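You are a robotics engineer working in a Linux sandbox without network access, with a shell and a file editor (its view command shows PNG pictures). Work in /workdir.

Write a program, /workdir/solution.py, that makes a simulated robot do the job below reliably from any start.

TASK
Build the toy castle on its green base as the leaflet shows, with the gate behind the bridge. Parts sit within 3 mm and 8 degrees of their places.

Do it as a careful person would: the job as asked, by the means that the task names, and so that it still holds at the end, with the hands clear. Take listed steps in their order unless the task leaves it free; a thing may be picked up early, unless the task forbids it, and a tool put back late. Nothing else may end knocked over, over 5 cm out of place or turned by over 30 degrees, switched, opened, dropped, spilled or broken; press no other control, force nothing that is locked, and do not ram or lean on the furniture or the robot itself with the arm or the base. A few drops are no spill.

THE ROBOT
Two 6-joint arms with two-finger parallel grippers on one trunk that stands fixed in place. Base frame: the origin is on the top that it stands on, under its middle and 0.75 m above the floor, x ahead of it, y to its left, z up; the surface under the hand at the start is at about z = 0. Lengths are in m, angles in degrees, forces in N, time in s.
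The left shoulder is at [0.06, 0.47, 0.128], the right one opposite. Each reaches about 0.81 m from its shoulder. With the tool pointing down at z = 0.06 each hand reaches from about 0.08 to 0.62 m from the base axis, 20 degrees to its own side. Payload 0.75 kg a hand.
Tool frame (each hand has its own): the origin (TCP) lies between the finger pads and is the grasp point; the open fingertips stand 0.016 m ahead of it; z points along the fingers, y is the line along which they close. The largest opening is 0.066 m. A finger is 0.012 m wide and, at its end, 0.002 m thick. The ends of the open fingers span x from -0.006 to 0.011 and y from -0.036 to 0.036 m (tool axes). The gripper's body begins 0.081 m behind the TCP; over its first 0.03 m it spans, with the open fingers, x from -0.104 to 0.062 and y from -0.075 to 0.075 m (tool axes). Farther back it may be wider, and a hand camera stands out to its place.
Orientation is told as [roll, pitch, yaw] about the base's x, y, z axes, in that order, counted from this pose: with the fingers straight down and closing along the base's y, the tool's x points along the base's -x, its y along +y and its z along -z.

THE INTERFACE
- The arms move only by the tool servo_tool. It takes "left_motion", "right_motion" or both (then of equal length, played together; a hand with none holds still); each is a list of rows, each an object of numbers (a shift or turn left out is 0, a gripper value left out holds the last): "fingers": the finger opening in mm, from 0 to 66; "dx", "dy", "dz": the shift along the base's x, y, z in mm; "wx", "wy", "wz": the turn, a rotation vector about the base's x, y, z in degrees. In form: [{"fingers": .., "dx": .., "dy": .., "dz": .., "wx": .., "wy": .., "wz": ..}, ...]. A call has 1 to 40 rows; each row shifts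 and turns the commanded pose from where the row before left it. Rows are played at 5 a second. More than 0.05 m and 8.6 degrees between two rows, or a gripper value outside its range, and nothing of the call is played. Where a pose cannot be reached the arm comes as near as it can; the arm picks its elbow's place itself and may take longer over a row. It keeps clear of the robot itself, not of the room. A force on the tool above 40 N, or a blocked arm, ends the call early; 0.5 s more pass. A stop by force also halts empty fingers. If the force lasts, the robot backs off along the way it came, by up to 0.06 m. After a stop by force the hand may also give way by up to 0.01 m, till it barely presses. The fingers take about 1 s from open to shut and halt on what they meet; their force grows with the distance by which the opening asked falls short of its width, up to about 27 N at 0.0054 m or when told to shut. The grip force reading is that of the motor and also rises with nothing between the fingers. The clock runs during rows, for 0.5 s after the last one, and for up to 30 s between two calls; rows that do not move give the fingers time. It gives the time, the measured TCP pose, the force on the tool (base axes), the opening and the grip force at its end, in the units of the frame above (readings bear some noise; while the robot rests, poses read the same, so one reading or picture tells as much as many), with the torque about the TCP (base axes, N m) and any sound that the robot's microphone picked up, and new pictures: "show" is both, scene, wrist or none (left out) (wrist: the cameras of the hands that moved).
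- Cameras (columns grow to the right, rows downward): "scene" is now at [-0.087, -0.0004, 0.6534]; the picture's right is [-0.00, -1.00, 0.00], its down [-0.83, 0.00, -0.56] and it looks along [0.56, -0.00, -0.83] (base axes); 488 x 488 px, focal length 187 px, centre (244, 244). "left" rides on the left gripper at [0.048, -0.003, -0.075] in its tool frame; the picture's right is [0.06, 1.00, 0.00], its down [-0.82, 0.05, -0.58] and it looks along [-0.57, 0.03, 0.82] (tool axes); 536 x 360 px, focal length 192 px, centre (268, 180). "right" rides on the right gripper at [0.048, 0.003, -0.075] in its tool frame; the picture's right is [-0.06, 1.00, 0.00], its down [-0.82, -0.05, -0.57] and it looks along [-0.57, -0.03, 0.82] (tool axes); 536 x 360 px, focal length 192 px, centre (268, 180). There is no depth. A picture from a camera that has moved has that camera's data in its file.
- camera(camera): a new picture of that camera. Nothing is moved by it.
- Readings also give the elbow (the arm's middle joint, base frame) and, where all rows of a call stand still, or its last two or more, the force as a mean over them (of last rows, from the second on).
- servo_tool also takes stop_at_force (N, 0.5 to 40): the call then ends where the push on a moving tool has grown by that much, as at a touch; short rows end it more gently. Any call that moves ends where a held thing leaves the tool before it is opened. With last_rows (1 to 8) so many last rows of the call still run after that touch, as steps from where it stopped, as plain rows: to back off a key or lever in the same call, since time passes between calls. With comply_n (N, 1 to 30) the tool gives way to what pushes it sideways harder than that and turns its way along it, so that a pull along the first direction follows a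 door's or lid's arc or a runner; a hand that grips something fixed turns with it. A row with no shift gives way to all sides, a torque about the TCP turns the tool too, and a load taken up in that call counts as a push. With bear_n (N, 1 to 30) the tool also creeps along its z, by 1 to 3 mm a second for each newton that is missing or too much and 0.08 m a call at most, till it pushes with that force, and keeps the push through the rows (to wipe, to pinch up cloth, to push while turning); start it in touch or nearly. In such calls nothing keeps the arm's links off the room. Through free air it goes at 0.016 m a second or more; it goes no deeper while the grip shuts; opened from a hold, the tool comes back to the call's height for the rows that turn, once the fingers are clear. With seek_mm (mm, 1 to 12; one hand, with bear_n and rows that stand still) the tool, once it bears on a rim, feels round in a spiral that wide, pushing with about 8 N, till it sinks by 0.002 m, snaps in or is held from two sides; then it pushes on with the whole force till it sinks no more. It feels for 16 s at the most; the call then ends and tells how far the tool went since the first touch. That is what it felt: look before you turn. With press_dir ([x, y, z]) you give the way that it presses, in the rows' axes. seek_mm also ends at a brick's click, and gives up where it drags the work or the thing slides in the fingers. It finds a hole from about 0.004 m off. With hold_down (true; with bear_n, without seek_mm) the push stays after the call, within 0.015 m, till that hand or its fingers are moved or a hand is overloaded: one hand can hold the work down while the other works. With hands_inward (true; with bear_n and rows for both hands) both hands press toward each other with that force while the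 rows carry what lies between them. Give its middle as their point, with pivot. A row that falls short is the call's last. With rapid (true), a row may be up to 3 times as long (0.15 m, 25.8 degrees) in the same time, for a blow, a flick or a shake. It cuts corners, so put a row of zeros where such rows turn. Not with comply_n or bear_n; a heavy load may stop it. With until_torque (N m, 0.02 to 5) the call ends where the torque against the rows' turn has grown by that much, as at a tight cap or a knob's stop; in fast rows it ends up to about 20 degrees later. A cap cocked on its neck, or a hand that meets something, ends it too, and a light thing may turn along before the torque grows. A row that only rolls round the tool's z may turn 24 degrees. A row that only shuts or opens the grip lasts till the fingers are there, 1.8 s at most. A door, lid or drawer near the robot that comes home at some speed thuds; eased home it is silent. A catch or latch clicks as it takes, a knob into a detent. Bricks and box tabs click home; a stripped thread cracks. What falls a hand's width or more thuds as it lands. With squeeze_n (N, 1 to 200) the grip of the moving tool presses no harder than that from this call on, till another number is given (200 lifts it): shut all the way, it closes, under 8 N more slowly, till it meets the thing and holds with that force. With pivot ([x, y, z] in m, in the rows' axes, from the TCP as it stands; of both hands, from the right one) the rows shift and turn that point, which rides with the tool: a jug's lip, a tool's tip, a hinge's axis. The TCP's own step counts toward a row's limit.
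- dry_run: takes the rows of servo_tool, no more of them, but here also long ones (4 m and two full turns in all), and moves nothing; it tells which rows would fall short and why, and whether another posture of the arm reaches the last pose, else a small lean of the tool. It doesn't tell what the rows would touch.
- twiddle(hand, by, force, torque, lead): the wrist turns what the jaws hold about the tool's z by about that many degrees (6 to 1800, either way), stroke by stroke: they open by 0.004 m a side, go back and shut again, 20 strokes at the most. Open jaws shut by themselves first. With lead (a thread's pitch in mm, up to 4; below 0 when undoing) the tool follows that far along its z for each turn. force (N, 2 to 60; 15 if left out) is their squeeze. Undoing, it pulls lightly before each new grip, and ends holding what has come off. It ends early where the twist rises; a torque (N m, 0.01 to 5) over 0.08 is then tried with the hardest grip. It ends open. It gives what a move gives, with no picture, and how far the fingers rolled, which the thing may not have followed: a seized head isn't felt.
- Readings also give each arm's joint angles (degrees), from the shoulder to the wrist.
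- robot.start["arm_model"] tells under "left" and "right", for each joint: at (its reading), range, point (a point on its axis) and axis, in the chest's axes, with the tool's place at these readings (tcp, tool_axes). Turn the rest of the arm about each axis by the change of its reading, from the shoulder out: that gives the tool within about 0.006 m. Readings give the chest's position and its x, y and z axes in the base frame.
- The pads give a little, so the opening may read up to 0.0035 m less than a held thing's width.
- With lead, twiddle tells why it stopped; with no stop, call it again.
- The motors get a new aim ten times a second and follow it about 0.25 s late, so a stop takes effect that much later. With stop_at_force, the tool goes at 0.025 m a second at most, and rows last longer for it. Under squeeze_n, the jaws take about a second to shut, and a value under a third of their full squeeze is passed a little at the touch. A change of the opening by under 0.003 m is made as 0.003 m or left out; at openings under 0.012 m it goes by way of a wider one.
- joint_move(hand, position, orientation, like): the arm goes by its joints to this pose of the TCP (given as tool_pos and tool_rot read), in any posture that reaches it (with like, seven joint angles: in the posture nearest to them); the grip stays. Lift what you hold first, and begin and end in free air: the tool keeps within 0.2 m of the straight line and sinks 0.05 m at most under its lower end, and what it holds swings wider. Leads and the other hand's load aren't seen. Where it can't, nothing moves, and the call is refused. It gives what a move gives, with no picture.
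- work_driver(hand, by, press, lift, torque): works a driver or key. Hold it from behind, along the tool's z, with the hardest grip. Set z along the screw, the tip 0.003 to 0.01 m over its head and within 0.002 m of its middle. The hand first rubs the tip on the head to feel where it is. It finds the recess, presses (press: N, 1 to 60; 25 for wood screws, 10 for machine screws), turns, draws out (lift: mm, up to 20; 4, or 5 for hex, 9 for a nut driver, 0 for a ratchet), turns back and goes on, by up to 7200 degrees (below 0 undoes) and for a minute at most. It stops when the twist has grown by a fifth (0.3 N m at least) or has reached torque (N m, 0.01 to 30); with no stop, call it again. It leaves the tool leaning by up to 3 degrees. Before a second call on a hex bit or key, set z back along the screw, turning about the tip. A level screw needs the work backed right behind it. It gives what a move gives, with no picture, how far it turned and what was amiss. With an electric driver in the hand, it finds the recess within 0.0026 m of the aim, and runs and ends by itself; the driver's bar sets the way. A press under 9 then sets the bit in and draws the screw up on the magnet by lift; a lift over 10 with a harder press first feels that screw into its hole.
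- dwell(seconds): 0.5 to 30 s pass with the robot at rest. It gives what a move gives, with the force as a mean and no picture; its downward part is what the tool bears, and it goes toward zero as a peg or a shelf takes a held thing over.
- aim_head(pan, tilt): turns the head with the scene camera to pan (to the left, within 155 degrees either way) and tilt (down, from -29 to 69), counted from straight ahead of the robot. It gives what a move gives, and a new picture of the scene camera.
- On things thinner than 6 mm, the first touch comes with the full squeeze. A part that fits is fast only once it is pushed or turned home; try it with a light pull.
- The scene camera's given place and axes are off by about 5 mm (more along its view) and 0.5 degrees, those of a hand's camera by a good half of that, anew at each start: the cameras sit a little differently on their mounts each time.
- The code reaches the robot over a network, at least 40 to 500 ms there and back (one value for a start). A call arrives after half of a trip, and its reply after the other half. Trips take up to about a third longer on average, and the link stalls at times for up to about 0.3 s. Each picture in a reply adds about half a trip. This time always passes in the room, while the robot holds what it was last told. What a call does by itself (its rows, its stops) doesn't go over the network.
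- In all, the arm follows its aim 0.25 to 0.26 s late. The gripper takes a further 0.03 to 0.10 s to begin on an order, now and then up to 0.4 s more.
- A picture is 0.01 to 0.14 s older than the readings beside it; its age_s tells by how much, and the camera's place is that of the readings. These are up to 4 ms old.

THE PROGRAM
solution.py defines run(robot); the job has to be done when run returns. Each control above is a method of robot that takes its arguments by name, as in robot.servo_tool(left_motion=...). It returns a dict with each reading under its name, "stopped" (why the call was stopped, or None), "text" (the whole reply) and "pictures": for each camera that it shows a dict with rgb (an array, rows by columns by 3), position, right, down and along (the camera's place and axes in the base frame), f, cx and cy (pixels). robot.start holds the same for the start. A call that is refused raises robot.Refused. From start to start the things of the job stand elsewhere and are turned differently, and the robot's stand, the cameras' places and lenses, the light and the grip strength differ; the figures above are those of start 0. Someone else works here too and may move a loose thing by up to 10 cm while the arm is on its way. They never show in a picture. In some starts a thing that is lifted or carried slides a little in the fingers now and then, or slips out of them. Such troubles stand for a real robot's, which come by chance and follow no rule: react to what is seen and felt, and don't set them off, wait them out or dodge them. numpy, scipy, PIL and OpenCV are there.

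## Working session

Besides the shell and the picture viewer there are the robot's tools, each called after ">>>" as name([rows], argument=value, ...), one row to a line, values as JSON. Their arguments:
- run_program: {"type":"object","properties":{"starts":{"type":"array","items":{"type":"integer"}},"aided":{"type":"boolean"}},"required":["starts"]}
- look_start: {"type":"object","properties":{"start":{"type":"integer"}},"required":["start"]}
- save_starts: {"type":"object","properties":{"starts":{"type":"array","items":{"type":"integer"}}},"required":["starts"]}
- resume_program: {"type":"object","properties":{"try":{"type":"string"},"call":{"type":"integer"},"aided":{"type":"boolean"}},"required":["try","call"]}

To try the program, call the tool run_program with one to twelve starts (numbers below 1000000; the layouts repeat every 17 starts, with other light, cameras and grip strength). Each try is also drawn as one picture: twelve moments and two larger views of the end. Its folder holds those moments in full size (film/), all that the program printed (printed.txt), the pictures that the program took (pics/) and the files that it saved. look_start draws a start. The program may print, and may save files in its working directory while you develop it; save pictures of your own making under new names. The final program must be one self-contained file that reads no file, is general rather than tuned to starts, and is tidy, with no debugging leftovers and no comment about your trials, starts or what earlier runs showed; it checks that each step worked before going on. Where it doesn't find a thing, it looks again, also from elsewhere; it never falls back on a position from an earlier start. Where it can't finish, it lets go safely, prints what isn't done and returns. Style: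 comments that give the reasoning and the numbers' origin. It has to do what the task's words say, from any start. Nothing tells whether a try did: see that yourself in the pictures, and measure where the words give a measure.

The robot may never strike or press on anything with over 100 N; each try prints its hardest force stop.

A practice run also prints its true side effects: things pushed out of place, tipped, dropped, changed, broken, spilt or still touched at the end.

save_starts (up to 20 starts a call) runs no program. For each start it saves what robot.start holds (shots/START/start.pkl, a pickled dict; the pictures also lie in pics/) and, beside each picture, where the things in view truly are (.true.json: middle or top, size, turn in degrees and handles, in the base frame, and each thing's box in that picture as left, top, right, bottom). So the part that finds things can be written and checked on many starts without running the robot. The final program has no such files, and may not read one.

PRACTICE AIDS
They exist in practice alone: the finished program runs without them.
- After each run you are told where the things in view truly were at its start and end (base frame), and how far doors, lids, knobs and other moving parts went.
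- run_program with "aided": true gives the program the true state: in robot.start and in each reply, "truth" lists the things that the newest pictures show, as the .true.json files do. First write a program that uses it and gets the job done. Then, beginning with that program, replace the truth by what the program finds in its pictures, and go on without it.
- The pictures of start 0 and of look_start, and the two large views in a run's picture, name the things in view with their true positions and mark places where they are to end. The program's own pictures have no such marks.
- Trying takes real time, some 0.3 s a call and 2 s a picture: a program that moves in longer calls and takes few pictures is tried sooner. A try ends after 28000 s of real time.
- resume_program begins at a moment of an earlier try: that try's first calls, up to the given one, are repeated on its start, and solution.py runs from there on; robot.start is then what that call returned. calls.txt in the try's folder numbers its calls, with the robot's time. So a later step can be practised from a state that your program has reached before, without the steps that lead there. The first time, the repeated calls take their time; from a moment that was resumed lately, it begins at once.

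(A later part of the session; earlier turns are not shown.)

```bash
cd /workdir; cat src/a_geom.py src/b_shapes.py
```

```text
import collections
import contextlib
import functools
import itertools

import cv2
import numpy as np
from scipy.linalg import block_diag
from scipy.spatial import ConvexHull, cKDTree
from scipy.spatial.transform import Rotation

# ---------------------------------------------------------------------------------------------
# Poses. Lengths are in mm and angles in degrees throughout; a pose is a 4 x 4 matrix.
# ---------------------------------------------------------------------------------------------

UP = np.array([0.0, 0.0, 1.0])


def turn(*rotvec):
    """Rotation matrix of a rotation vector."""
    return cv2.Rodrigues(np.radians(np.array(rotvec, float).reshape(3)))[0]


def rotvec(R):
    return np.degrees(Rotation.from_matrix(R[:3, :3]).as_rotvec())


def pose(p=(0, 0, 0), R=None, yaw=0.0):
    T = np.eye(4)
    T[:3, :3] = turn(0, 0, yaw) if R is None else R
    T[:3, 3] = p
    return T


def as_pose(six):
    return pose(six[:3], turn(six[3:]))


def inverse(T):
    return pose(-T[:3, :3].T @ T[:3, 3], T[:3, :3].T)


def carry(T, points):
    return np.asarray(points, float) @ T[:3, :3].T + T[:3, 3]


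def shifted(T, shift):
    return pose(T[:3, 3] + shift, T[:3, :3])


def nudge(step, pivot):
    """The motion that turns by step[3:] about the pivot and then shifts by step[:3]."""
    R = turn(step[3:])
    return pose(pivot + step[:3] - R @ pivot, R)


def offset(A, B):
    """Shift and turn that lead from pose A to pose B, as six numbers."""
    return np.r_[B[:3, 3] - A[:3, 3], rotvec(B[:3, :3] @ A[:3, :3].T)]


def between(A, B, share):
    return nudge(share * offset(A, B), A[:3, 3]) @ A


def norm(v):
    return float(np.linalg.norm(v))


def unit(v):
    return v / np.maximum(np.linalg.norm(v, axis=-1, keepdims=True), 1e-9)


def yaw_of(T):
    return float(np.degrees(np.arctan2(T[1, 0], T[0, 0])))


def lean_of(T):
    return float(np.degrees(np.arccos(np.clip(T[2, 2], -1, 1))))


def grid(*axes):
    return np.array(list(itertools.product(*axes)), float)


def span(half, step):
    return np.arange(-(half // step), half // step + 1) * step


# ---------------------------------------------------------------------------------------------
# Shapes: unions of convex solids, with points along their edges to look for in the pictures.
# ---------------------------------------------------------------------------------------------

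class Solid:
    """Convex hull of some corners. Edges bent by less than `smooth` only show as its outline."""

    def __init__(self, corners, smooth=0.0):
        self.corners, self.smooth = np.asarray(corners, float), smooth
        planes = []
        for plane in ConvexHull(self.corners).equations:
            if not any(np.allclose(plane, known, atol=1e-5) for known in planes):
                planes.append(plane)
        self.planes = np.array(planes)
        self.middle = (self.corners.min(0) + self.corners.max(0)) / 2
        self.radius = np.linalg.norm(self.corners - self.middle, axis=1).max()

    def distance(self, points):
        """Signed distance, exact in front of a face and a little short near edges."""
        return (points @ self.planes[:, :3].T + self.planes[:, 3]).max(-1)

    def edges(self):
        on = np.abs(self.corners @ self.planes[:, :3].T + self.planes[:, 3]) < 1e-4
        for i, j in itertools.combinations(range(len(self.corners)), 2):
            faces = np.flatnonzero(on[i] & on[j])
            if len(faces) == 2:
                left, right = self.planes[faces, :3]
                soft = left @ right > np.cos(np.radians(self.smooth))
                yield self.corners[i], self.corners[j], left, right, soft


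class Shape:
    """Solids plus painted lines (start, end, normal of the face that bears them)."""

    def __init__(self, solids, lines=(), spacing=2.0):
        self.solids = solids
        lines = np.array(lines, float).reshape(-1, 3, 3)
        self.corners = np.vstack([s.corners for s in solids] or list(lines[:, :2]))
        self.middle = (self.corners.min(0) + self.corners.max(0)) / 2
        self.radius = np.linalg.norm(self.corners - self.middle, axis=1).max()
        edges = [edge for solid in solids for edge in solid.edges()]
        edges += [(a, b, n, n, False) for a, b, n in lines]
        rows = []
        for k, (a, b, left, right, soft) in enumerate(edges):
            count = max(1, round(norm(b - a) / spacing))
            for share in (np.arange(count) + 0.5) / count:
                rows.append([*(a + share * (b - a)), *(b - a) / count, *left, *right, soft, k])
        rows = np.array(rows)
        # Probe a small circle round each point. Where solids meet flush, or the point is buried,
        # there is no edge to see; elsewhere the free probes tell the way out of the material.
        along = unit(rows[:, 3:6])
        angles = np.radians(np.arange(24) * 15 + 4)[:, None, None]
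        circle = np.cos(angles) * rows[:, 6:9] + np.sin(angles) * np.cross(along, rows[:, 6:9])
        free = self.distance(rows[:, :3] + 0.1 * circle) > 0
        painted = (rows[:, 6:9] == rows[:, 9:12]).all(1)
        real = (free.sum(0) > 1) & ((free.sum(0) != 12) | painted)
        rows = rows[real]
        self.points, self.steps = rows[:, :3], rows[:, 3:6]
        self.left, self.right = rows[:, 6:9], rows[:, 9:12]
        self.soft, self.edge = rows[:, 12] > 0, rows[:, 13].astype(int)
        self.out = unit((circle * free[..., None]).sum(0) + 1e-3 * circle[0])[real]
        # A thinner set of points for clearances, and some inside for the colour and the balance.
        skin = np.vstack([self.corners, self.points])
        self.skin = skin[np.unique(skin // 4, axis=0, return_index=True)[1]]
        cloud = np.random.default_rng(0).uniform(self.corners.min(0), self.corners.max(0), (4000, 3))
        self.inside = cloud[self.distance(cloud) < 0]

    def distance(self, points):
        distance = np.full(points.shape[:-1], np.inf)
        for solid in self.solids:
            distance = np.minimum(distance, solid.distance(points))
        return distance

    def meets(self, eye, rays):
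        """At which share of each line from the eye to eye + ray it meets the shape; 1 if it does not."""
        shares, ways = np.ones(len(rays)), unit(rays)
        for solid in self.solids:
            to = solid.middle - eye
            near = np.flatnonzero(to @ to - np.maximum(ways @ to, 0) ** 2 < solid.radius ** 2)
            if near.size:
                rate = rays[near] @ solid.planes[:, :3].T
                rate[rate == 0] = 1e-12
                t = -(solid.planes[:, :3] @ eye + solid.planes[:, 3]) / rate
                enters, leaves = np.where(rate < 0, t, 0).max(1), np.where(rate > 0, t, 1).min(1, initial=1)
                shares[near] = np.minimum(shares[near], np.where(enters < leaves, enters, 1))
        return shares


def rings(levels, sides, at=(0, 0)):
    """Corners of regular polygons given as (z, width); the first corner points along x."""
    angles = np.arange(sides) * 2 * np.pi / sides
    stretch = 1 / np.cos(np.pi / 6) if sides == 6 else 1.0  # hexagons are measured across flats
    return [(at[0] + stretch * width / 2 * np.cos(a), at[1] + stretch * width / 2 * np.sin(a), z)
            for z, width in levels for a in angles]


def hexagon(*levels, at=(0, 0)):
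    return Solid(rings(levels, 6, at))


def cylinder(*levels, at=(0, 0)):
    return Solid(rings(levels, 16, at), 30)


def box(xs, ys, zs):
    return Solid(grid(xs, ys, zs))


def polyline(points, normal):
    return [(a, b, normal) for a, b in zip(points[:-1], points[1:])]
import os, time, pickle  #DEV
np.set_printoptions(precision=2, suppress=True, linewidth=170)  #DEV
DEV = {"call": 0, "time": 0.0, "truth": [], "snapshot": lambda job: None}  #DEV
def trace(*words, level=1):  #DEV
    if os.environ.get("TRACE") is None: print(f"{DEV['call']:4d} {DEV['time']:6.1f}", *words, file=open("trace.txt", "a")) if level < 3 else None  #DEV
    elif level <= int(os.environ["TRACE"]): print(f"{DEV['call']:4d}", *words)  #DEV
def versus(thing):  #DEV
    ts = [T for k, T in DEV["truth"] if k == thing.kind]  #DEV
    if not ts: return ""  #DEV
    T = min(ts, key=lambda T: norm(T[:3, 3] - thing.T[:3, 3]))  #DEV
    m = {"gate": 180, "battlement": 180, "bridge": 180, "keep": 60, "turret": 60, "roof": 60}.get(thing.kind, 360)  #DEV
    return "(%.1f %.1f %.1f | %.1f)" % (*(thing.T[:3, 3] - T[:3, 3]), (yaw_of(thing.T) - yaw_of(T) + m / 2) % m - m / 2)  #DEV
from a_geom import *  #DEV


# ---------------------------------------------------------------------------------------------
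# The kit, measured from close pictures to about 0.3 mm. Each part stands on z = 0 of its frame.
# ---------------------------------------------------------------------------------------------

PLATE, STUD_CIRCLE, PINS = 12.0, 85.0, (-65.0, -95.0)
TOWER_SHOULDER, TURRET_CAP, KEEP_CAP = 61.8, 45.0, 127.9


def polar(radius, angle, z=0.0):
    return turn(0, 0, angle) @ [radius, 0, z]


def loop(points, normal):
    return polyline([*points, points[0]], normal)


def mouth(width, sides=6):
    return loop(rings([(0, width)], sides), -UP)


def windows(radius, half, sill, spring):
    arch = [(half * np.cos(a), spring + half * np.sin(a)) for a in np.radians(np.arange(0, 181, 45))]
    return [line for R in (turn(0, 0, a) for a in range(30, 360, 60))
            for line in loop([R @ [radius, y, z] for y, z in [(half, sill), *arch, (-half, sill)]], R[:, 0])]


def base_shape():
    """x points to the rear stud; sand, moat and path are painted on."""
    plate = [turn(0, 0, a) @ [half, side * (half * np.tan(np.pi / 6) - 4), z]
             for z, half in ((0, 125.6), (PLATE - 0.6, 125.6), (PLATE, 125.0))
             for a in range(0, 360, 60) for side in (-1, 1)]
    solids = [Solid(plate, 35), hexagon((PLATE, 26.6), (23.9, 26.6), (26.2, 23))]
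    solids += [hexagon((PLATE, 44.6), (21.85, 44.6), (24.1, 40.8), at=polar(STUD_CIRCLE, a))
               for a in (0, 120, 240)]
    solids += [cylinder((PLATE, 5.7), (20.5, 5.7), (22, 3.4), at=(x, 0)) for x in PINS]
    lines = loop([polar(STUD_CIRCLE, a, PLATE) for a in (0, 120, 240)], UP)
    lines += [((x, -y, PLATE), (x, y, PLATE), UP) for x, y in ((-61.3, 70), (-94.3, 80))]
    lines += polyline([(x, y, PLATE) for x, y in ((-123, 20.3), (-97.7, 20.3), (-97.7, -20.3), (-123, -20.3))], UP)
    return Shape(solids, lines)


def tower_shape():
    """x points between the two slots, which is toward the castle's middle."""
    solids = [hexagon((0, 52.1), (TOWER_SHOULDER, 52.1)),
              hexagon((TOWER_SHOULDER, 44.75), (67.8, 44.75), (70, 40.9))]
    solids += [Solid([turn(0, 0, a) @ [x, side * y, z] for x in (25.5, 32.8) for y in (6.7, 9.5) for z in (0, 55.3)])
               for a in (-30, 30) for side in (-1, 1)]
    return Shape(solids, mouth(46.8))


def wall_shape(arch):
    thick = (-5.9, 5.9)
    solids = [box((x - 6, x + 6), thick, (50, 58)) for x in (-30.4, -10.15, 10.15, 30.4)]
    if not arch:
        return Shape(solids + [box((-47, 47), thick, (0, 50))])
    for side in (-1, 1):
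        haunch = ((16.5, 23.8), (16.5, 50), (4.3, 50), (4.3, 35.8))
        solids += [box((side * 16.5, side * 47), thick, (0, 50)),
                   Solid([(side * x, y, z) for x, z in haunch for y in thick])]
    return Shape(solids + [box((-4.3, 4.3), thick, (35.8, 50))])


def bridge_shape():
    solids = [box((-28, 28), (-18.3, 18.3), (0, 5.2))]
    solids += [box((-28, 28), (side * 18.3, side * 21.8), (0, 17.3)) for side in (-1, 1)]
    return Shape(solids, [line for x in (-15, 15) for z, normal in ((5.2, UP), (0, -UP))
                          for line in loop(rings([(z, 7.7)], 12, (x, 0)), normal)])


def leaflet_shape():
    """A board that leans back by 30 degrees, with the rules between its panels."""
    R = turn(0, 30, 0)
    rules = [((-208, z), (208, z)) for z in (7, 97, 184, 270)] + [((y, 97), (y, 270)) for y in (-103, 0, 103)]
    return Shape([Solid(grid((0, 1), (-211, 211), (0, 302)) @ R.T)],
                 [(R @ [0, *a], R @ [0, *b], -R[:, 0]) for a, b in rules], 5.0)


SHAPES = {
    "leaflet": leaflet_shape(),
    "base": base_shape(),
    "tower": tower_shape(),
    "gate": wall_shape(arch=True),
    "battlement": wall_shape(arch=False),
    "bridge": bridge_shape(),
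    "keep": Shape([hexagon((0, 34.2), (118.9, 34.2)), hexagon((118.9, 40.2), (KEEP_CAP, 40.2)),
                   cylinder((KEEP_CAP, 6), (137, 6), (140, 3.4))],
                  windows(17.1, 2.25, 93.4, 108.5) + mouth(28.7)),
    "turret": Shape([hexagon((0, 52.2), (39.9, 52.2)), hexagon((39.9, 56.1), (TURRET_CAP, 56.1)),
                     cylinder((TURRET_CAP, 13.7), (67.8, 13.7), (69, 11.2))],
                    windows(26.1, 3.9, 9.9, 23.2) + mouth(46.8)),
    "flag": Shape([cylinder((0, 23.2), (3.2, 23.2)), cylinder((3.2, 14.5), (17.9, 14.5)),
                   cylinder((17.9, 4.75), (70, 4.75)),
                   Solid([(x, y, z) for x, z in ((1.5, 48), (1.5, 67.7), (30, 58.2)) for y in (-0.6, 0.6)])],
                  mouth(7.2, 12), 1.0),
    "roof": Shape([hexagon((0, 70.4), (99, 4))]),
}

# The smallest turn about its own axis that leaves each thing as it was.
REPEAT = {"leaflet": 360, "base": 360, "tower": 360, "gate": 180, "battlement": 180, "bridge": 180,
          "keep": 60, "turret": 60, "flag": 360, "roof": 60}
HOLLOW = ("tower", "turret", "keep", "roof")
FACINGS = {"base": 6, "tower": 6, "flag": 12}  # turns that are tried where they look nearly alike

# Colours against the bare table, as logarithms of brightness, red / green and green / blue: the
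# middle and the spread. Seen like that, they hardly change with the light or the camera.
TINTS = {"leaflet": ((-0.3, 0, 0), (1, 0.3, 0.3)),
         "base": ((-0.7, -0.6, 0.55), (0.5, 0.25, 0.25)),
         "tower": ((-0.9, -0.06, -0.04), (0.5, 0.06, 0.06)),
         "gate": ((-0.55, 0.12, 0.3), (0.45, 0.08, 0.12)),
         "battlement": ((-0.8, -0.05, -0.04), (0.45, 0.06, 0.06)),
         "bridge": ((-1.3, 0.3, 0.26), (0.6, 0.13, 0.15)),
         "keep": ((-0.3, 0, 0.04), (0.45, 0.05, 0.05)),
         "turret": ((-0.3, 0.02, 0.17), (0.5, 0.06, 0.06)),
         "flag": ((-1.0, 0.85, 0.08), (0.6, 0.4, 0.2)),
         "roof": ((-1.45, 0.31, 0.06), (0.5, 0.12, 0.09))}


# ---------------------------------------------------------------------------------------------
# The robot. The fingers are given shut, in the tool's axes; each moves by half the opening.
# ---------------------------------------------------------------------------------------------

def finger_edges(side):
    """The edges that stand out against the table in the hand's own picture."""
    ends = [((-1.8, 0.1, 16.3), (-22.1, 5.7, -40)), ((8.1, 0.1, 16.3), (-1.8, 0.1, 16.3)),
            ((8.1, 1.9, 16.3), (16.2, 19.5, -24.4)), ((24.4, 9, -43.1), (24.4, 22, -43.1))]
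    return Shape([], [(*np.multiply(pair, [1, side, 1]), (1, 0, 0)) for pair in ends], 1.0)


def finger_shape(side):
    blade = [(x, y, 16.3) for x in (-1.8, 8.1) for y in (0.1, 1.9)]
    blade += [(-25, 6.5, -48), (21, 5, -38), (19, 25, -37), (-24, 26, -48)]
    return Shape([Solid(np.multiply(blade, [1, side, 1])),
                  box((-24, 24.6), (side * 5.6, side * 27), (-43, -56)),
                  box((-20, 19), (side * 6, side * 36), (-56, -81))], spacing=6.0)


FINGER_EDGES = {side: finger_edges(side) for side in (1, -1)}
FINGERS = {side: finger_shape(side) for side in (1, -1)}
TIP = np.array([3.0, 0.0, 15.0])  # the pads lean inward, so they bear at their very ends

# Within its stated bounds the gripper's body is a cross, as the other hand's camera shows: the
# fingers' rail, a camera on either side of it, and the wrist behind.
GRIPPER = Shape([box((-28, 26), (-76, 76), (-73, -112)), box((26, 64), (-17, 17), (-68, -125)),
                 box((-45, -28), (-32, 32), (-76, -112)), box((-106, -28), (-27, 27), (-88, -145)),
                 box((-48, 48), (-42, 42), (-112, -235))], spacing=6.0)
FOREARM = Shape([box((-38, 38), (-38, 38), (0, -300))], spacing=10.0)

# An arm's foot. Dry runs tell its size: the robot keeps its hands some 3 mm clear of this.
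PEDESTAL = Shape([Solid(np.vstack([grid((-x, x), (-y, y), (0, 83)) for x, y in ((106, 50), (59, 97))])),
                  cylinder((83, 126), (150, 126))], spacing=10.0)
CAMERA_POST = Shape([cylinder((0, 108), (25, 108)), cylinder((25, 70), (560, 70))], spacing=10.0)
```

```bash
cd /workdir; cat src/c_vision.py src/d_search.py
```

```text
from b_shapes import *  #DEV


# ---------------------------------------------------------------------------------------------
# Vision: poses are found by laying the shapes' edges on the edges in the pictures.
# ---------------------------------------------------------------------------------------------

class Body:
    """Something with a pose: a part, a hand or a camera. It moves along with its parent."""

    def __init__(self, T, shape=None, parent=None):
        self.T, self.shape, self.parent = T, shape, parent
        self.bounded = self.box = None

    def line(self):
        return [self] + (self.parent.line() if self.parent else [])

    def middle(self):
        return carry(self.T, self.shape.middle) if self.shape else self.T[:3, 3]

    def meets(self, eye, rays):
        to = self.middle() - eye
        if not len(rays) or to @ to - max((unit(rays) @ to).max(), 0) ** 2 > self.shape.radius ** 2:
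            return np.ones(len(rays))
        return self.shape.meets(carry(inverse(self.T), eye), rays @ self.T[:3, :3])

    def bounds(self):
        if self.bounded is not self.T:
            corners = carry(self.T, self.shape.corners)
            self.bounded, self.box = self.T, (corners.min(0), corners.max(0))
        return self.box

    def lowest(self):
        return self.bounds()[0][2]

    def gap(self, other):
        """Clearance to another body, as far as it is under 25 mm."""
        gap = 25.0
        low = np.maximum(self.bounds()[0], other.bounds()[0]) - gap
        high = np.minimum(self.bounds()[1], other.bounds()[1]) + gap
        if (low + gap < high).all():
            for a, b in ((self, other), (other, self)):
                points = carry(a.T, a.shape.skin)
                points = points[((points > low) & (points < high)).all(1)]
                gap = b.shape.distance(carry(inverse(b.T), points)).min(initial=gap)
        return gap

    def overlaps(self, other):
        inside = other.shape.distance(carry(inverse(other.T) @ self.T, self.shape.inside[:100])) < 0
        return inside.mean() > 0.15 or self.gap(other) < -3


class Thing(Body):
    """Its parent is the base once it is built in, and the arm while it is held."""

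    def __init__(self, kind, T):
        super().__init__(T, SHAPES[kind])
        self.kind, self.votes = kind, np.zeros(FACINGS.get(kind, 1))


class View(Body):
    """A picture and the pose of the camera that took it."""

    def __init__(self, picture, T, parent=None):
        super().__init__(T, None, parent)
        self.rgb = picture["rgb"].astype(np.float32)
        self.f = picture["f"]
        self.centre = np.array([picture["cx"], picture["cy"]]) - 0.5  # pixel middles are whole
        self.hidden = np.zeros(self.rgb.shape[:2], bool)
        self.smooth = cv2.GaussianBlur(self.rgb, (0, 0), 0.6)
        self.slopes = [cv2.Scharr(self.smooth, -1, *order) / 32 for order in ((1, 0), (0, 1))]
        # Slope of an edge that is just clearly there: the grain plus 2 % of the brightness.
        self.faint = 2.0 + 0.02 * cv2.blur(self.rgb.mean(2), (5, 5))
        self.maps = {}

    def pixels(self, local):
        """Pixels of points given in the camera's axes."""
        return self.centre + self.f * local[..., :2] / np.maximum(local[..., 2:], 1.0)

    def index(self, pixels):
        """Row and column of each pixel, and whether it is in the picture and not hidden."""
        height, width = self.hidden.shape
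        column = np.clip(pixels[..., 0] + 0.5, 0, width - 1).astype(int)
        row = np.clip(pixels[..., 1] + 0.5, 0, height - 1).astype(int)
        inside = (column > 2) & (column < width - 3) & (row > 2) & (row < height - 3)
        return row, column, inside & ~self.hidden[row, column]

    def locate(self, points):
        return self.index(self.pixels(carry(inverse(self.T), points)))

    def share(self, body):
        """How much of the body is in the picture."""
        return self.locate(carry(body.T, body.shape.skin))[2].mean()

    def cover(self, bodies, margin):
        """The pixels that these bodies cover, and `margin` more round them."""
        cover = np.zeros(self.hidden.shape, np.uint8)
        for body in bodies:
            for solid in body.shape.solids:
                local = carry(inverse(self.T) @ body.T, solid.corners)
                front, back = local[local[:, 2] >= 5], local[local[:, 2] < 5]
                cut = [a + (b - a) * (a[2] - 5) / (a[2] - b[2]) for a in front for b in back]
                if len(front):
                    outline = self.pixels(np.vstack([front, *cut])).round().astype(np.int32)
                    cv2.fillConvexPoly(cover, cv2.convexHull(outline), 1)
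        return cv2.dilate(cover, np.ones((2 * margin + 1,) * 2, np.uint8)) > 0

    def edge_points(self, body, blockers, spacing=3.0):
        """The points on the body's edges that this camera sees, about `spacing` pixels apart: their
        numbers in the shape, their pixels, the edges' normals and the length that each stands for."""
        shape = body.shape
        to_camera = inverse(self.T) @ body.T
        sight = shape.points - inverse(to_camera)[:3, 3]
        left, right = (np.einsum("ij,ij->i", sight, side) < 0 for side in (shape.left, shape.right))
        local = carry(to_camera, shape.points)
        pixels = self.pixels(local)
        ids = np.flatnonzero(np.where(shape.soft, left ^ right, left | right) & self.index(pixels)[2] & (local[:, 2] > 15))
        along = self.pixels(local[ids] + shape.steps[ids] @ to_camera[:3, :3].T) - pixels[ids]
        length = np.linalg.norm(along, axis=1)
        thin = np.diff(np.cumsum(length) // spacing, prepend=-1) > 0
        ids, along, length = ids[thin], along[thin], np.maximum(length[thin], spacing)
        rays = carry(body.T, shape.points[ids] + 0.15 * shape.out[ids]) - self.T[:3, 3]
        seen = np.ones(len(ids), bool)
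        for blocker in blockers if len(ids) else ():
            seen[seen] = blocker.meets(self.T[:3, 3], rays[seen]) == 1
        return ids[seen], pixels[ids[seen]], unit(along[seen, ::-1] * [-1, 1]), length[seen]

    def edges_near(self, pixels, normals, reach):
        """For each point the four clearest edges along its normal: distances and clearness (0..1)."""
        step = max(0.5, reach / 10)
        ts = np.arange(-reach - step, reach + 1.5 * step, step)
        line = pixels[:, None] + ts[:, None] * normals[:, None]
        across = along = 0
        for aside in (-1.5, 0, 1.5):
            at = (line + aside * (normals[:, ::-1] * [-1, 1])[:, None]).astype(np.float32)
            gx, gy = (cv2.remap(s, at, None, cv2.INTER_CUBIC) / 3 for s in self.slopes)
            across = across + gx * normals[:, :1, None] + gy * normals[:, 1:, None]
            along = along + gy * normals[:, :1, None] - gx * normals[:, 1:, None]
        across, along = np.linalg.norm(across, axis=2), np.linalg.norm(along, axis=2)
        before, here, after = across[:, :-2], across[:, 1:-1], across[:, 2:]
        row, column, usable = self.index(line[:, 1:-1])
        peak = (here > before) & (here >= after) & (here > 2 * along[:, 1:-1]) & usable
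        place = ts[1:-1] + step * (after - before) / np.maximum(4 * here - 2 * before - 2 * after, 1e-6)
        # A sharpened picture has a halo beside each edge: a peak next to a far higher one is not real.
        crest = cv2.dilate(across, np.ones((1, 2 * round(2.5 / step) + 1), np.uint8))[:, 1:-1]
        clear = here ** 2 / (here ** 2 + self.faint[row, column] ** 2)
        clear *= peak * np.minimum(1, 2 * here / (crest + 1e-6)) ** 2
        best = np.argsort(-clear, axis=1)[:, :4]
        return np.take_along_axis(place * peak, best, 1), np.take_along_axis(clear, best, 1)

    def edge_map(self, spread):
        """For eight directions, how near each pixel is to a clear edge of that direction (0..1)."""
        if spread not in self.maps:
            gx, gy = self.slopes
            xx, yy, xy = (cv2.blur((a * b).sum(2), (3, 3)) for a, b in ((gx, gx), (gy, gy), (gx, gy)))
            power = np.hypot(xx - yy, 2 * xy)
            angle = np.arctan2(2 * xy, xx - yy)
            clear = power / (power + 4 * self.faint ** 2) * ~self.hidden
            layers = [clear * np.maximum(np.cos(angle - k * np.pi / 4), 0) ** 2 for k in range(8)]
            layers = [cv2.dilate(layer.astype(np.float32), np.ones((spread, spread), np.uint8)) for layer in layers]
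            self.maps[spread] = np.array([cv2.GaussianBlur(layer, (0, 0), 0.3 * spread) for layer in layers], np.float16)
        return self.maps[spread]

    def edge_values(self, local, normals, spread):
        """How well each edge point (camera axes) lies on an edge, and where it is in the picture."""
        layer = np.rint(np.arctan2(normals[:, 1], normals[:, 0]) * 8 / np.pi).astype(int) % 8
        row, column, usable = self.index(self.pixels(local))
        return self.edge_map(spread)[layer, row, column].astype(np.float32), row, column, usable

    def tint_map(self, kind):
        """How well each pixel's colour suits this kind of thing (0..1)."""
        if "tints" not in self.maps:
            log = np.log(self.smooth + 4)
            tints = np.dstack([log.mean(2), log[..., 0] - log[..., 1], log[..., 1] - log[..., 2]])
            # The table is the brighter half of what is nearly colourless in the working area.
            row, column, usable = self.locate(grid(np.arange(40, 500, 10), span(540, 10), [0]))
            table = tints[row[usable], column[usable]]
            table = table[np.abs(table[:, 1:] - [0.04, 0.1]).max(1) < 0.18]
            if len(table) < 20:
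                table = tints.reshape(-1, 3)
            self.maps["tints"] = tints - np.median(table[table[:, 0] >= np.median(table[:, 0])], 0) + [0.05, 0, 0]
        if kind not in self.maps:
            middle, spread = TINTS[kind]
            self.maps[kind] = (1 / (1 + ((((self.maps["tints"] - middle) / spread) ** 2).sum(2) / 2.5) ** 2)).astype(np.float16)
        return self.maps[kind]


class Match:
    """The bodies' edge points in one view, each with the picture's edges near it."""

    def __init__(self, view, bodies, blockers, reach):
        self.view, self.bodies = view, bodies
        found = [view.edge_points(body, blockers) for body in bodies]
        self.owner = np.concatenate([np.full(len(f[0]), k) for k, f in enumerate(found)])
        self.ids, self.pixels, self.normals, self.length = map(np.concatenate, zip(*found))
        self.places, self.clear = np.zeros((2, 0, 4))
        self.trust = np.ones(len(self.ids))
        if not len(self.ids):
            return
        self.places, self.clear = view.edges_near(self.pixels, self.normals, reach)
        # Edges that run side by side (the two rims of a chamfer) melt into one in the picture.
        # Trust those less, and leave an edge in the picture to the model's edge nearest to it.
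        a, b = cKDTree(self.pixels).query_pairs(5.0, output_type="ndarray").T
        a, b = np.r_[a, b], np.r_[b, a]
        gap = ((self.pixels[b] - self.pixels[a]) * self.normals[a]).sum(1)
        beside = (np.abs((self.normals[a] * self.normals[b]).sum(1)) > 0.9) & (np.abs(gap) > 0.4)
        room = np.full((2, len(self.ids)), 9.0)
        np.minimum.at(room, ((gap[beside] > 0).astype(int), a[beside]), np.abs(gap[beside]))
        self.trust = np.clip(room.min(0) / 4, 0.3, 1) ** 2
        if reach <= 2.5:
            self.clear *= (self.places > -room[0, :, None] / 2 - 0.2) & (self.places < room[1, :, None] / 2 + 0.2)

    def misses(self, tolerance):
        """At the present poses: the points, how far each is from its best edge, the belief in that
        pairing, and how the miss grows as the point moves."""
        points = np.vstack([carry(body.T, body.shape.points[self.ids[self.owner == k]])
                            for k, body in enumerate(self.bodies)])
        local = carry(inverse(self.view.T), points)
        moved = ((self.view.pixels(local) - self.pixels) * self.normals).sum(1)
        miss = moved[:, None] - self.places
        belief = self.clear / (1 + (miss / tolerance) ** 2) ** 2
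        best = belief.argmax(1)[:, None]
        miss, belief = (np.take_along_axis(x, best, 1)[:, 0] for x in (miss, belief))
        slope = np.c_[self.normals, -(self.normals * local[:, :2]).sum(1) / local[:, 2]]
        return points, miss, belief, slope * self.view.f / local[:, 2:] @ self.view.T[:3, :3].T


class Fit:
    """Moves what is in `free` until the bodies' edges lie on those of the pictures.

    `free` maps a body, a hand or a view to the doubt in its pose against its parent: a covariance
    or six deviations (three shifts, three turns, base axes). `others` only hide things or ride
    along. Each stage looks for edges within a narrower reach (pixels)."""

    def __init__(self, views, bodies, free, others=(), reaches=(6, 3.5, 2, 2)):
        blockers = list(dict.fromkeys([*bodies, *others]))
        self.movers = list(free)
        self.riders = {link for body in [*views, *blockers] for link in body.line()}
        self.prior = block_diag(*(np.linalg.inv(doubt) if np.ndim(doubt) == 2 else np.diag(np.power(doubt, -2.0))
                                  for doubt in free.values()))
        self.gone = np.zeros(len(self.prior))
        for reach in reaches:
            self.matches = [Match(view, bodies, blockers, reach) for view in views]
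            for _ in range(4):
                self.improve(max(0.7, reach * 0.4))
        self.tally = {body: np.zeros(2) for body in bodies}
        for match in self.matches:
            weight = match.length * match.trust
            good = weight * np.minimum(1, 1.5 * match.misses(1.2)[2])
            for k, body in enumerate(bodies):
                self.tally[body] += good[match.owner == k].sum(), weight[match.owner == k].sum()

    def rows(self, match, points, slope):
        """How each miss grows with each mover's six numbers."""
        J = np.zeros((len(points), len(self.prior)))
        for k, mover in enumerate(self.movers):
            carried = np.array([mover in body.line() for body in match.bodies], float)
            sign = carried[match.owner] - (mover in match.view.line())
            lever = np.radians(np.cross(points - mover.middle(), slope))
            J[:, 6 * k:6 * k + 6] = sign[:, None] * np.c_[slope, lever]
        return J

    def improve(self, tolerance):
        self.information, pull = self.prior, self.prior @ self.gone
        for match in self.matches:
            points, miss, belief, slope = match.misses(tolerance)
            # Errors are alike along an edge: 20 pixels of it count as one reading, good to 0.25.
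            weight = belief * match.trust * match.length / 20 / 0.25 ** 2
            J = self.rows(match, points, slope)
            self.information = self.information + J.T @ (J * weight[:, None])
            pull = pull + J.T @ (weight * miss)
        step = -np.linalg.solve(self.information, pull)
        self.gone += step
        motions = {m: nudge(s, m.middle()) for m, s in zip(self.movers, step.reshape(-1, 6))}
        for rider in self.riders:
            for link in rider.line():
                if link in motions:
                    rider.T = motions[link] @ rider.T

    def doubt(self, mover):
        k = 6 * self.movers.index(mover)
        return np.linalg.inv(self.information)[k:k + 6, k:k + 6]

    def seen(self, body):
        """Length of the body's edges that should be in sight, in pixels."""
        return self.tally.get(body, (0, 0))[1]

    def shows(self, thing):
        """Whether that is enough to judge by. The flag is small, but nothing else is as red."""
        return self.seen(thing) > (35 if thing.kind == "flag" else 70)

    def quality(self, body):
        """Share of them that was found: 0.6 to 0.9 for a true pose, under 0.45 for a false one."""
        return self.tally.get(body, (0, 0))[0] / max(self.seen(body), 1.0)

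    def evidence(self, body):
        return (self.quality(body) - 0.45) * self.seen(body)


def peaks(options, scores, apart, count):
    """Numbers of the best options, no two of them nearer than `apart`."""
    chosen, scores = [], np.array(scores, float)
    while len(chosen) < count and scores.max(initial=-np.inf) > -np.inf:
        chosen.append(scores.argmax())
        scores[np.linalg.norm(options - options[chosen[-1]], axis=1) < apart] = -np.inf
    return chosen


def likely_steps(view, bodies, blockers, steps, pivot, spread=5, count=3):
    """Of many motions of the bodies (six numbers each, base axes, about the pivot), the few that
    lay their edges best on the picture's."""
    found = [(body, *view.edge_points(body, blockers, 5.0)) for body in bodies]
    points = np.vstack([carry(body.T, body.shape.points[ids]) for body, ids, *_ in found])
    if len(points) < 10:
        return []
    some = np.unique(np.linspace(0, len(points) - 1, 160).astype(int))
    points, normals = points[some], np.vstack([f[3] for f in found])[some]
    turns = view.T[:3, :3].T @ Rotation.from_rotvec(steps[:, 3:], degrees=True).as_matrix()
    shifts = carry(inverse(view.T), pivot + steps[:, :3])
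    local = (points - pivot).astype(np.float32) @ turns.transpose(0, 2, 1).astype(np.float32) + shifts[:, None].astype(np.float32)
    values, _, _, usable = view.edge_values(local, normals, spread)
    where = view.pixels(local[:, ::20]).reshape(len(steps), -1)
    apart = 1.2 * spread * np.sqrt(where.shape[1] / 2)
    return [nudge(steps[k], pivot) for k in peaks(where, np.where(usable, values, 0.25).mean(1), apart, count)]
from c_vision import *  #DEV


# ---------------------------------------------------------------------------------------------
# Finding things whose place is not known.
# ---------------------------------------------------------------------------------------------

CELL = 55.0  # within this width a thing shows nearly the same edges
SPOTS = grid(span(CELL / 2, 5), span(CELL / 2, 5), [0]).astype(np.float32)
STANDING = (3, 3, 0.05, 0.05, 0.05, 4)  # doubts in the pose of a thing that stands on a level top
LYING = (3, 3, 2, 4, 4, 4)


def twins(kind):
    return [pose(yaw=yaw) for yaw in range(0, 360, REPEAT[kind])]


def upright(kind):
    """Poses to try for a standing thing. Which of its six corners is which is settled afterwards."""
    if kind == "leaflet":
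        return [pose(yaw=yaw) for yaw in span(18, 3)]
    whole, step = {"base": (60, 4), "tower": (60, 10), "flag": (360, 20)}.get(kind, (REPEAT[kind], 10))
    return [pose(yaw=yaw) for yaw in range(0, whole, step)]


def tipping(kind, T):
    """The tilt at which a part that rests at T would fall over. The weight of a hollow part may be
    centred up to a fifth of its height above its shape's middle, so there are several answers."""
    shape = SHAPES[kind]
    corners, rise = carry(T, shape.corners), np.ptp(shape.corners[:, 2]) / 5 * (kind in HOLLOW)
    middles = carry(T, shape.inside.mean(0) + np.outer(np.linspace(0, rise, 5), UP))
    foot = ConvexHull(corners[corners[:, 2] < 0.3, :2]).equations
    return np.degrees(np.arctan2(-(middles[:, :2] @ foot[:, :2].T + foot[:, 2]).max(1), middles[:, 2]))


def righting(up):
    """The shortest turn that makes this direction point up."""
    axis = np.cross(up, UP) if up[2] > -0.999 else np.eye(3)[0]
    return unit(axis) * np.degrees(np.arccos(np.clip(up[2], -1, 1)))


@functools.cache
def rests(kind, repeats=True):
    """The ways in which a part can rest on the table, upright first: on each side of its hull
    where it is not about to tip. Without `repeats`, those that look alike are given once."""
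    middle, found = SHAPES[kind].inside.mean(0), [np.eye(4)]
    for plane in sorted(Solid(SHAPES[kind].corners).planes, key=lambda p: -(p[:3] @ middle + p[3])):
        R = turn(righting(-plane[:3]))
        T = pose(-(plane[:3] @ middle + plane[3]) * UP - R @ middle, R)
        alike = [known @ twin for known in found for twin in twins(kind)[:1 if repeats else None]]
        if all(T[2, :3] @ known[2, :3] < 0.97 for known in alike) and tipping(kind, T).max() > 3:
            found.append(T)
    return found


def settled(kind, T, floor=0.0):
    """Where a part comes to rest that is left at T: it tips onto the nearest of its sides."""
    rest = max(rests(kind), key=lambda rest: rest[2, :3] @ T[2, :3])
    corners = carry(T, SHAPES[kind].corners)
    T = nudge(np.r_[0, 0, 0, righting(T[:3, :3] @ rest[2, :3])], corners[corners[:, 2].argmin()]) @ T
    return shifted(T, (floor - Body(T, SHAPES[kind]).lowest()) * UP)


def is_resting(thing):
    """Whether it is flat on the table, and does not lean on anything."""
    return norm(offset(thing.T, settled(thing.kind, thing.T))) < 1


def is_standing(thing):
    return lean_of(thing.T) < 1 and abs(thing.T[2, 3]) < 1


def toppled(kind):
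    return [pose(yaw=yaw) @ rest for rest in rests(kind, False)[1:] for yaw in range(0, 360, 12)]


def cells(xs, ys, z=0.0):
    return grid(np.arange(xs[0], xs[1] + 1, CELL), np.arange(ys[0], ys[1] + 1, CELL), [z])


def score_cell(kind, cell, postures, view, taken):
    """The best spot in this cell for each posture, by colour and by edges: (score, pose)."""
    shape, far = SHAPES[kind], norm(view.T[:3, 3] - cell)

    def tint(points):
        row, column, usable = view.locate(points)
        usable &= ~taken[row, column]
        return (view.tint_map(kind)[row, column] * usable).sum(-1, float) / (usable.sum(-1) + 0.2 * points.shape[-2])

    if tint((cell + SPOTS[::2, None] + np.outer([4, 20, 45], UP))[:, :, None]).max() < 0.3:
        return []
    found = []
    for posture in postures:
        body = Body(shifted(posture, cell), shape)
        tints = tint(carry(body.T, shape.inside[:24]) + SPOTS[:, None])
        good = np.flatnonzero(tints > 0.35)
        if len(good):
            ids, _, normals, _ = view.edge_points(body, (), 4.0)
            points = carry(inverse(view.T) @ body.T, shape.points[ids]).astype(np.float32)
            blur = 3 if far > 350 else 5 if far > 190 else 9  # about what 5 mm look like from there
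            values, row, column, usable = view.edge_values(points + (SPOTS[good] @ view.T[:3, :3])[:, None], normals, blur)
            usable &= ~taken[row, column]
            scores = (values * usable).sum(1) / (usable.sum(1) + 15) * np.sqrt(tints[good])
            found.append((scores.max(), shifted(body.T, SPOTS[good[scores.argmax()]])))
    return found


def face(thing, views, others, doubt, reaches=(2.5, 2)):
    """Little tells which way round a tower, the base or the flag is, so each picture has a vote."""
    start, tries, rolls = thing.T, [], is_resting(thing) and not is_standing(thing)
    for k in range(len(thing.votes)):
        thing.T = start @ pose(yaw=360 * k / len(thing.votes))
        if rolls:  # a tower lies higher on its ribs than on its side
            thing.T = shifted(thing.T, -thing.lowest() * UP)
        thing.votes[k] += Fit(views, [thing], {thing: doubt}, others, reaches).evidence(thing)
        tries.append(thing.T)
    best = thing.votes.argmax()
    thing.T, thing.votes = tries[best], np.roll(thing.votes, -best)


def tint_of(thing, view, others):
    """How well the colours suit a thing at its pose."""
    points = carry(thing.T, thing.shape.inside[:150])
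    row, column, usable = view.locate(points)
    for other in others:
        if other is not thing and other.shape is not SHAPES["base"]:  # things may lie on the base
            usable &= other.meets(view.T[:3, 3], points - view.T[:3, 3]) == 1
    return view.tint_map(thing.kind)[row[usable], column[usable]].sum(dtype=float) / max(usable.sum(), 1)


def levelled(thing, views, others):
    """A fallen part and its fit: flat on the table, unless the pictures clearly say otherwise."""
    level = Thing(thing.kind, settled(thing.kind, thing.T))
    fit, level_fit = Fit(views, [thing], {thing: LYING}, others, (2,)), Fit(views, [level], {level: STANDING}, others)
    return (level, level_fit) if level_fit.evidence(level) > 0.85 * fit.evidence(thing) else (thing, fit)


def search(kind, count, view, where, postures, others, doubt=STANDING):
    """Things of this kind in the cells `where`, apart from the known `others`: (merit, thing).
    A thing that the picture's border cuts is easily mistaken, so it is left to another picture."""
    taken = view.cover([body for body in others if body.shape is not SHAPES["base"]], 1)
    guesses = [guess for cell in where for guess in score_cell(kind, cell, postures, view, taken)]
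    guesses = sorted((guess for guess in guesses if guess[0] > 0.2), key=lambda guess: -guess[0])[:300]
    guesses = [(score, T) for score, T in guesses if view.share(Body(T, SHAPES[kind])) > 0.7]
    marks = np.array([[*carry(T, SHAPES[kind].middle), *(25 * T[:3, 2])] for _, T in guesses])
    found = []
    for k in peaks(marks, [score for score, _ in guesses], 10, 2 * count + 4):
        thing = Thing(kind, guesses[k][1])
        fit = Fit([view], [thing], {thing: doubt}, others, (6, 4, 2.5, 2))
        if kind in FACINGS and fit.quality(thing) > 0.35:
            face(thing, [view], others, doubt)
            fit = Fit([view], [thing], {thing: doubt}, others, (3, 2))
        if doubt is not STANDING and fit.quality(thing) > 0.5:
            thing, fit = levelled(thing, [view], others)
        tint = tint_of(thing, view, others)
        trace("   cand", kind, round(guesses[k][0], 2), thing.T[:3, 3].round(), round(yaw_of(thing.T)), round(lean_of(thing.T)), f"q {fit.quality(thing):.2f} seen {fit.seen(thing):.0f} tint {tint:.2f}", level=3)  #DEV
        if fit.quality(thing) > 0.57 and fit.shows(thing) and tint > 0.55:
            found.append((fit.evidence(thing) * tint, thing))
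    return sorted(found, key=lambda pair: -pair[0])
```

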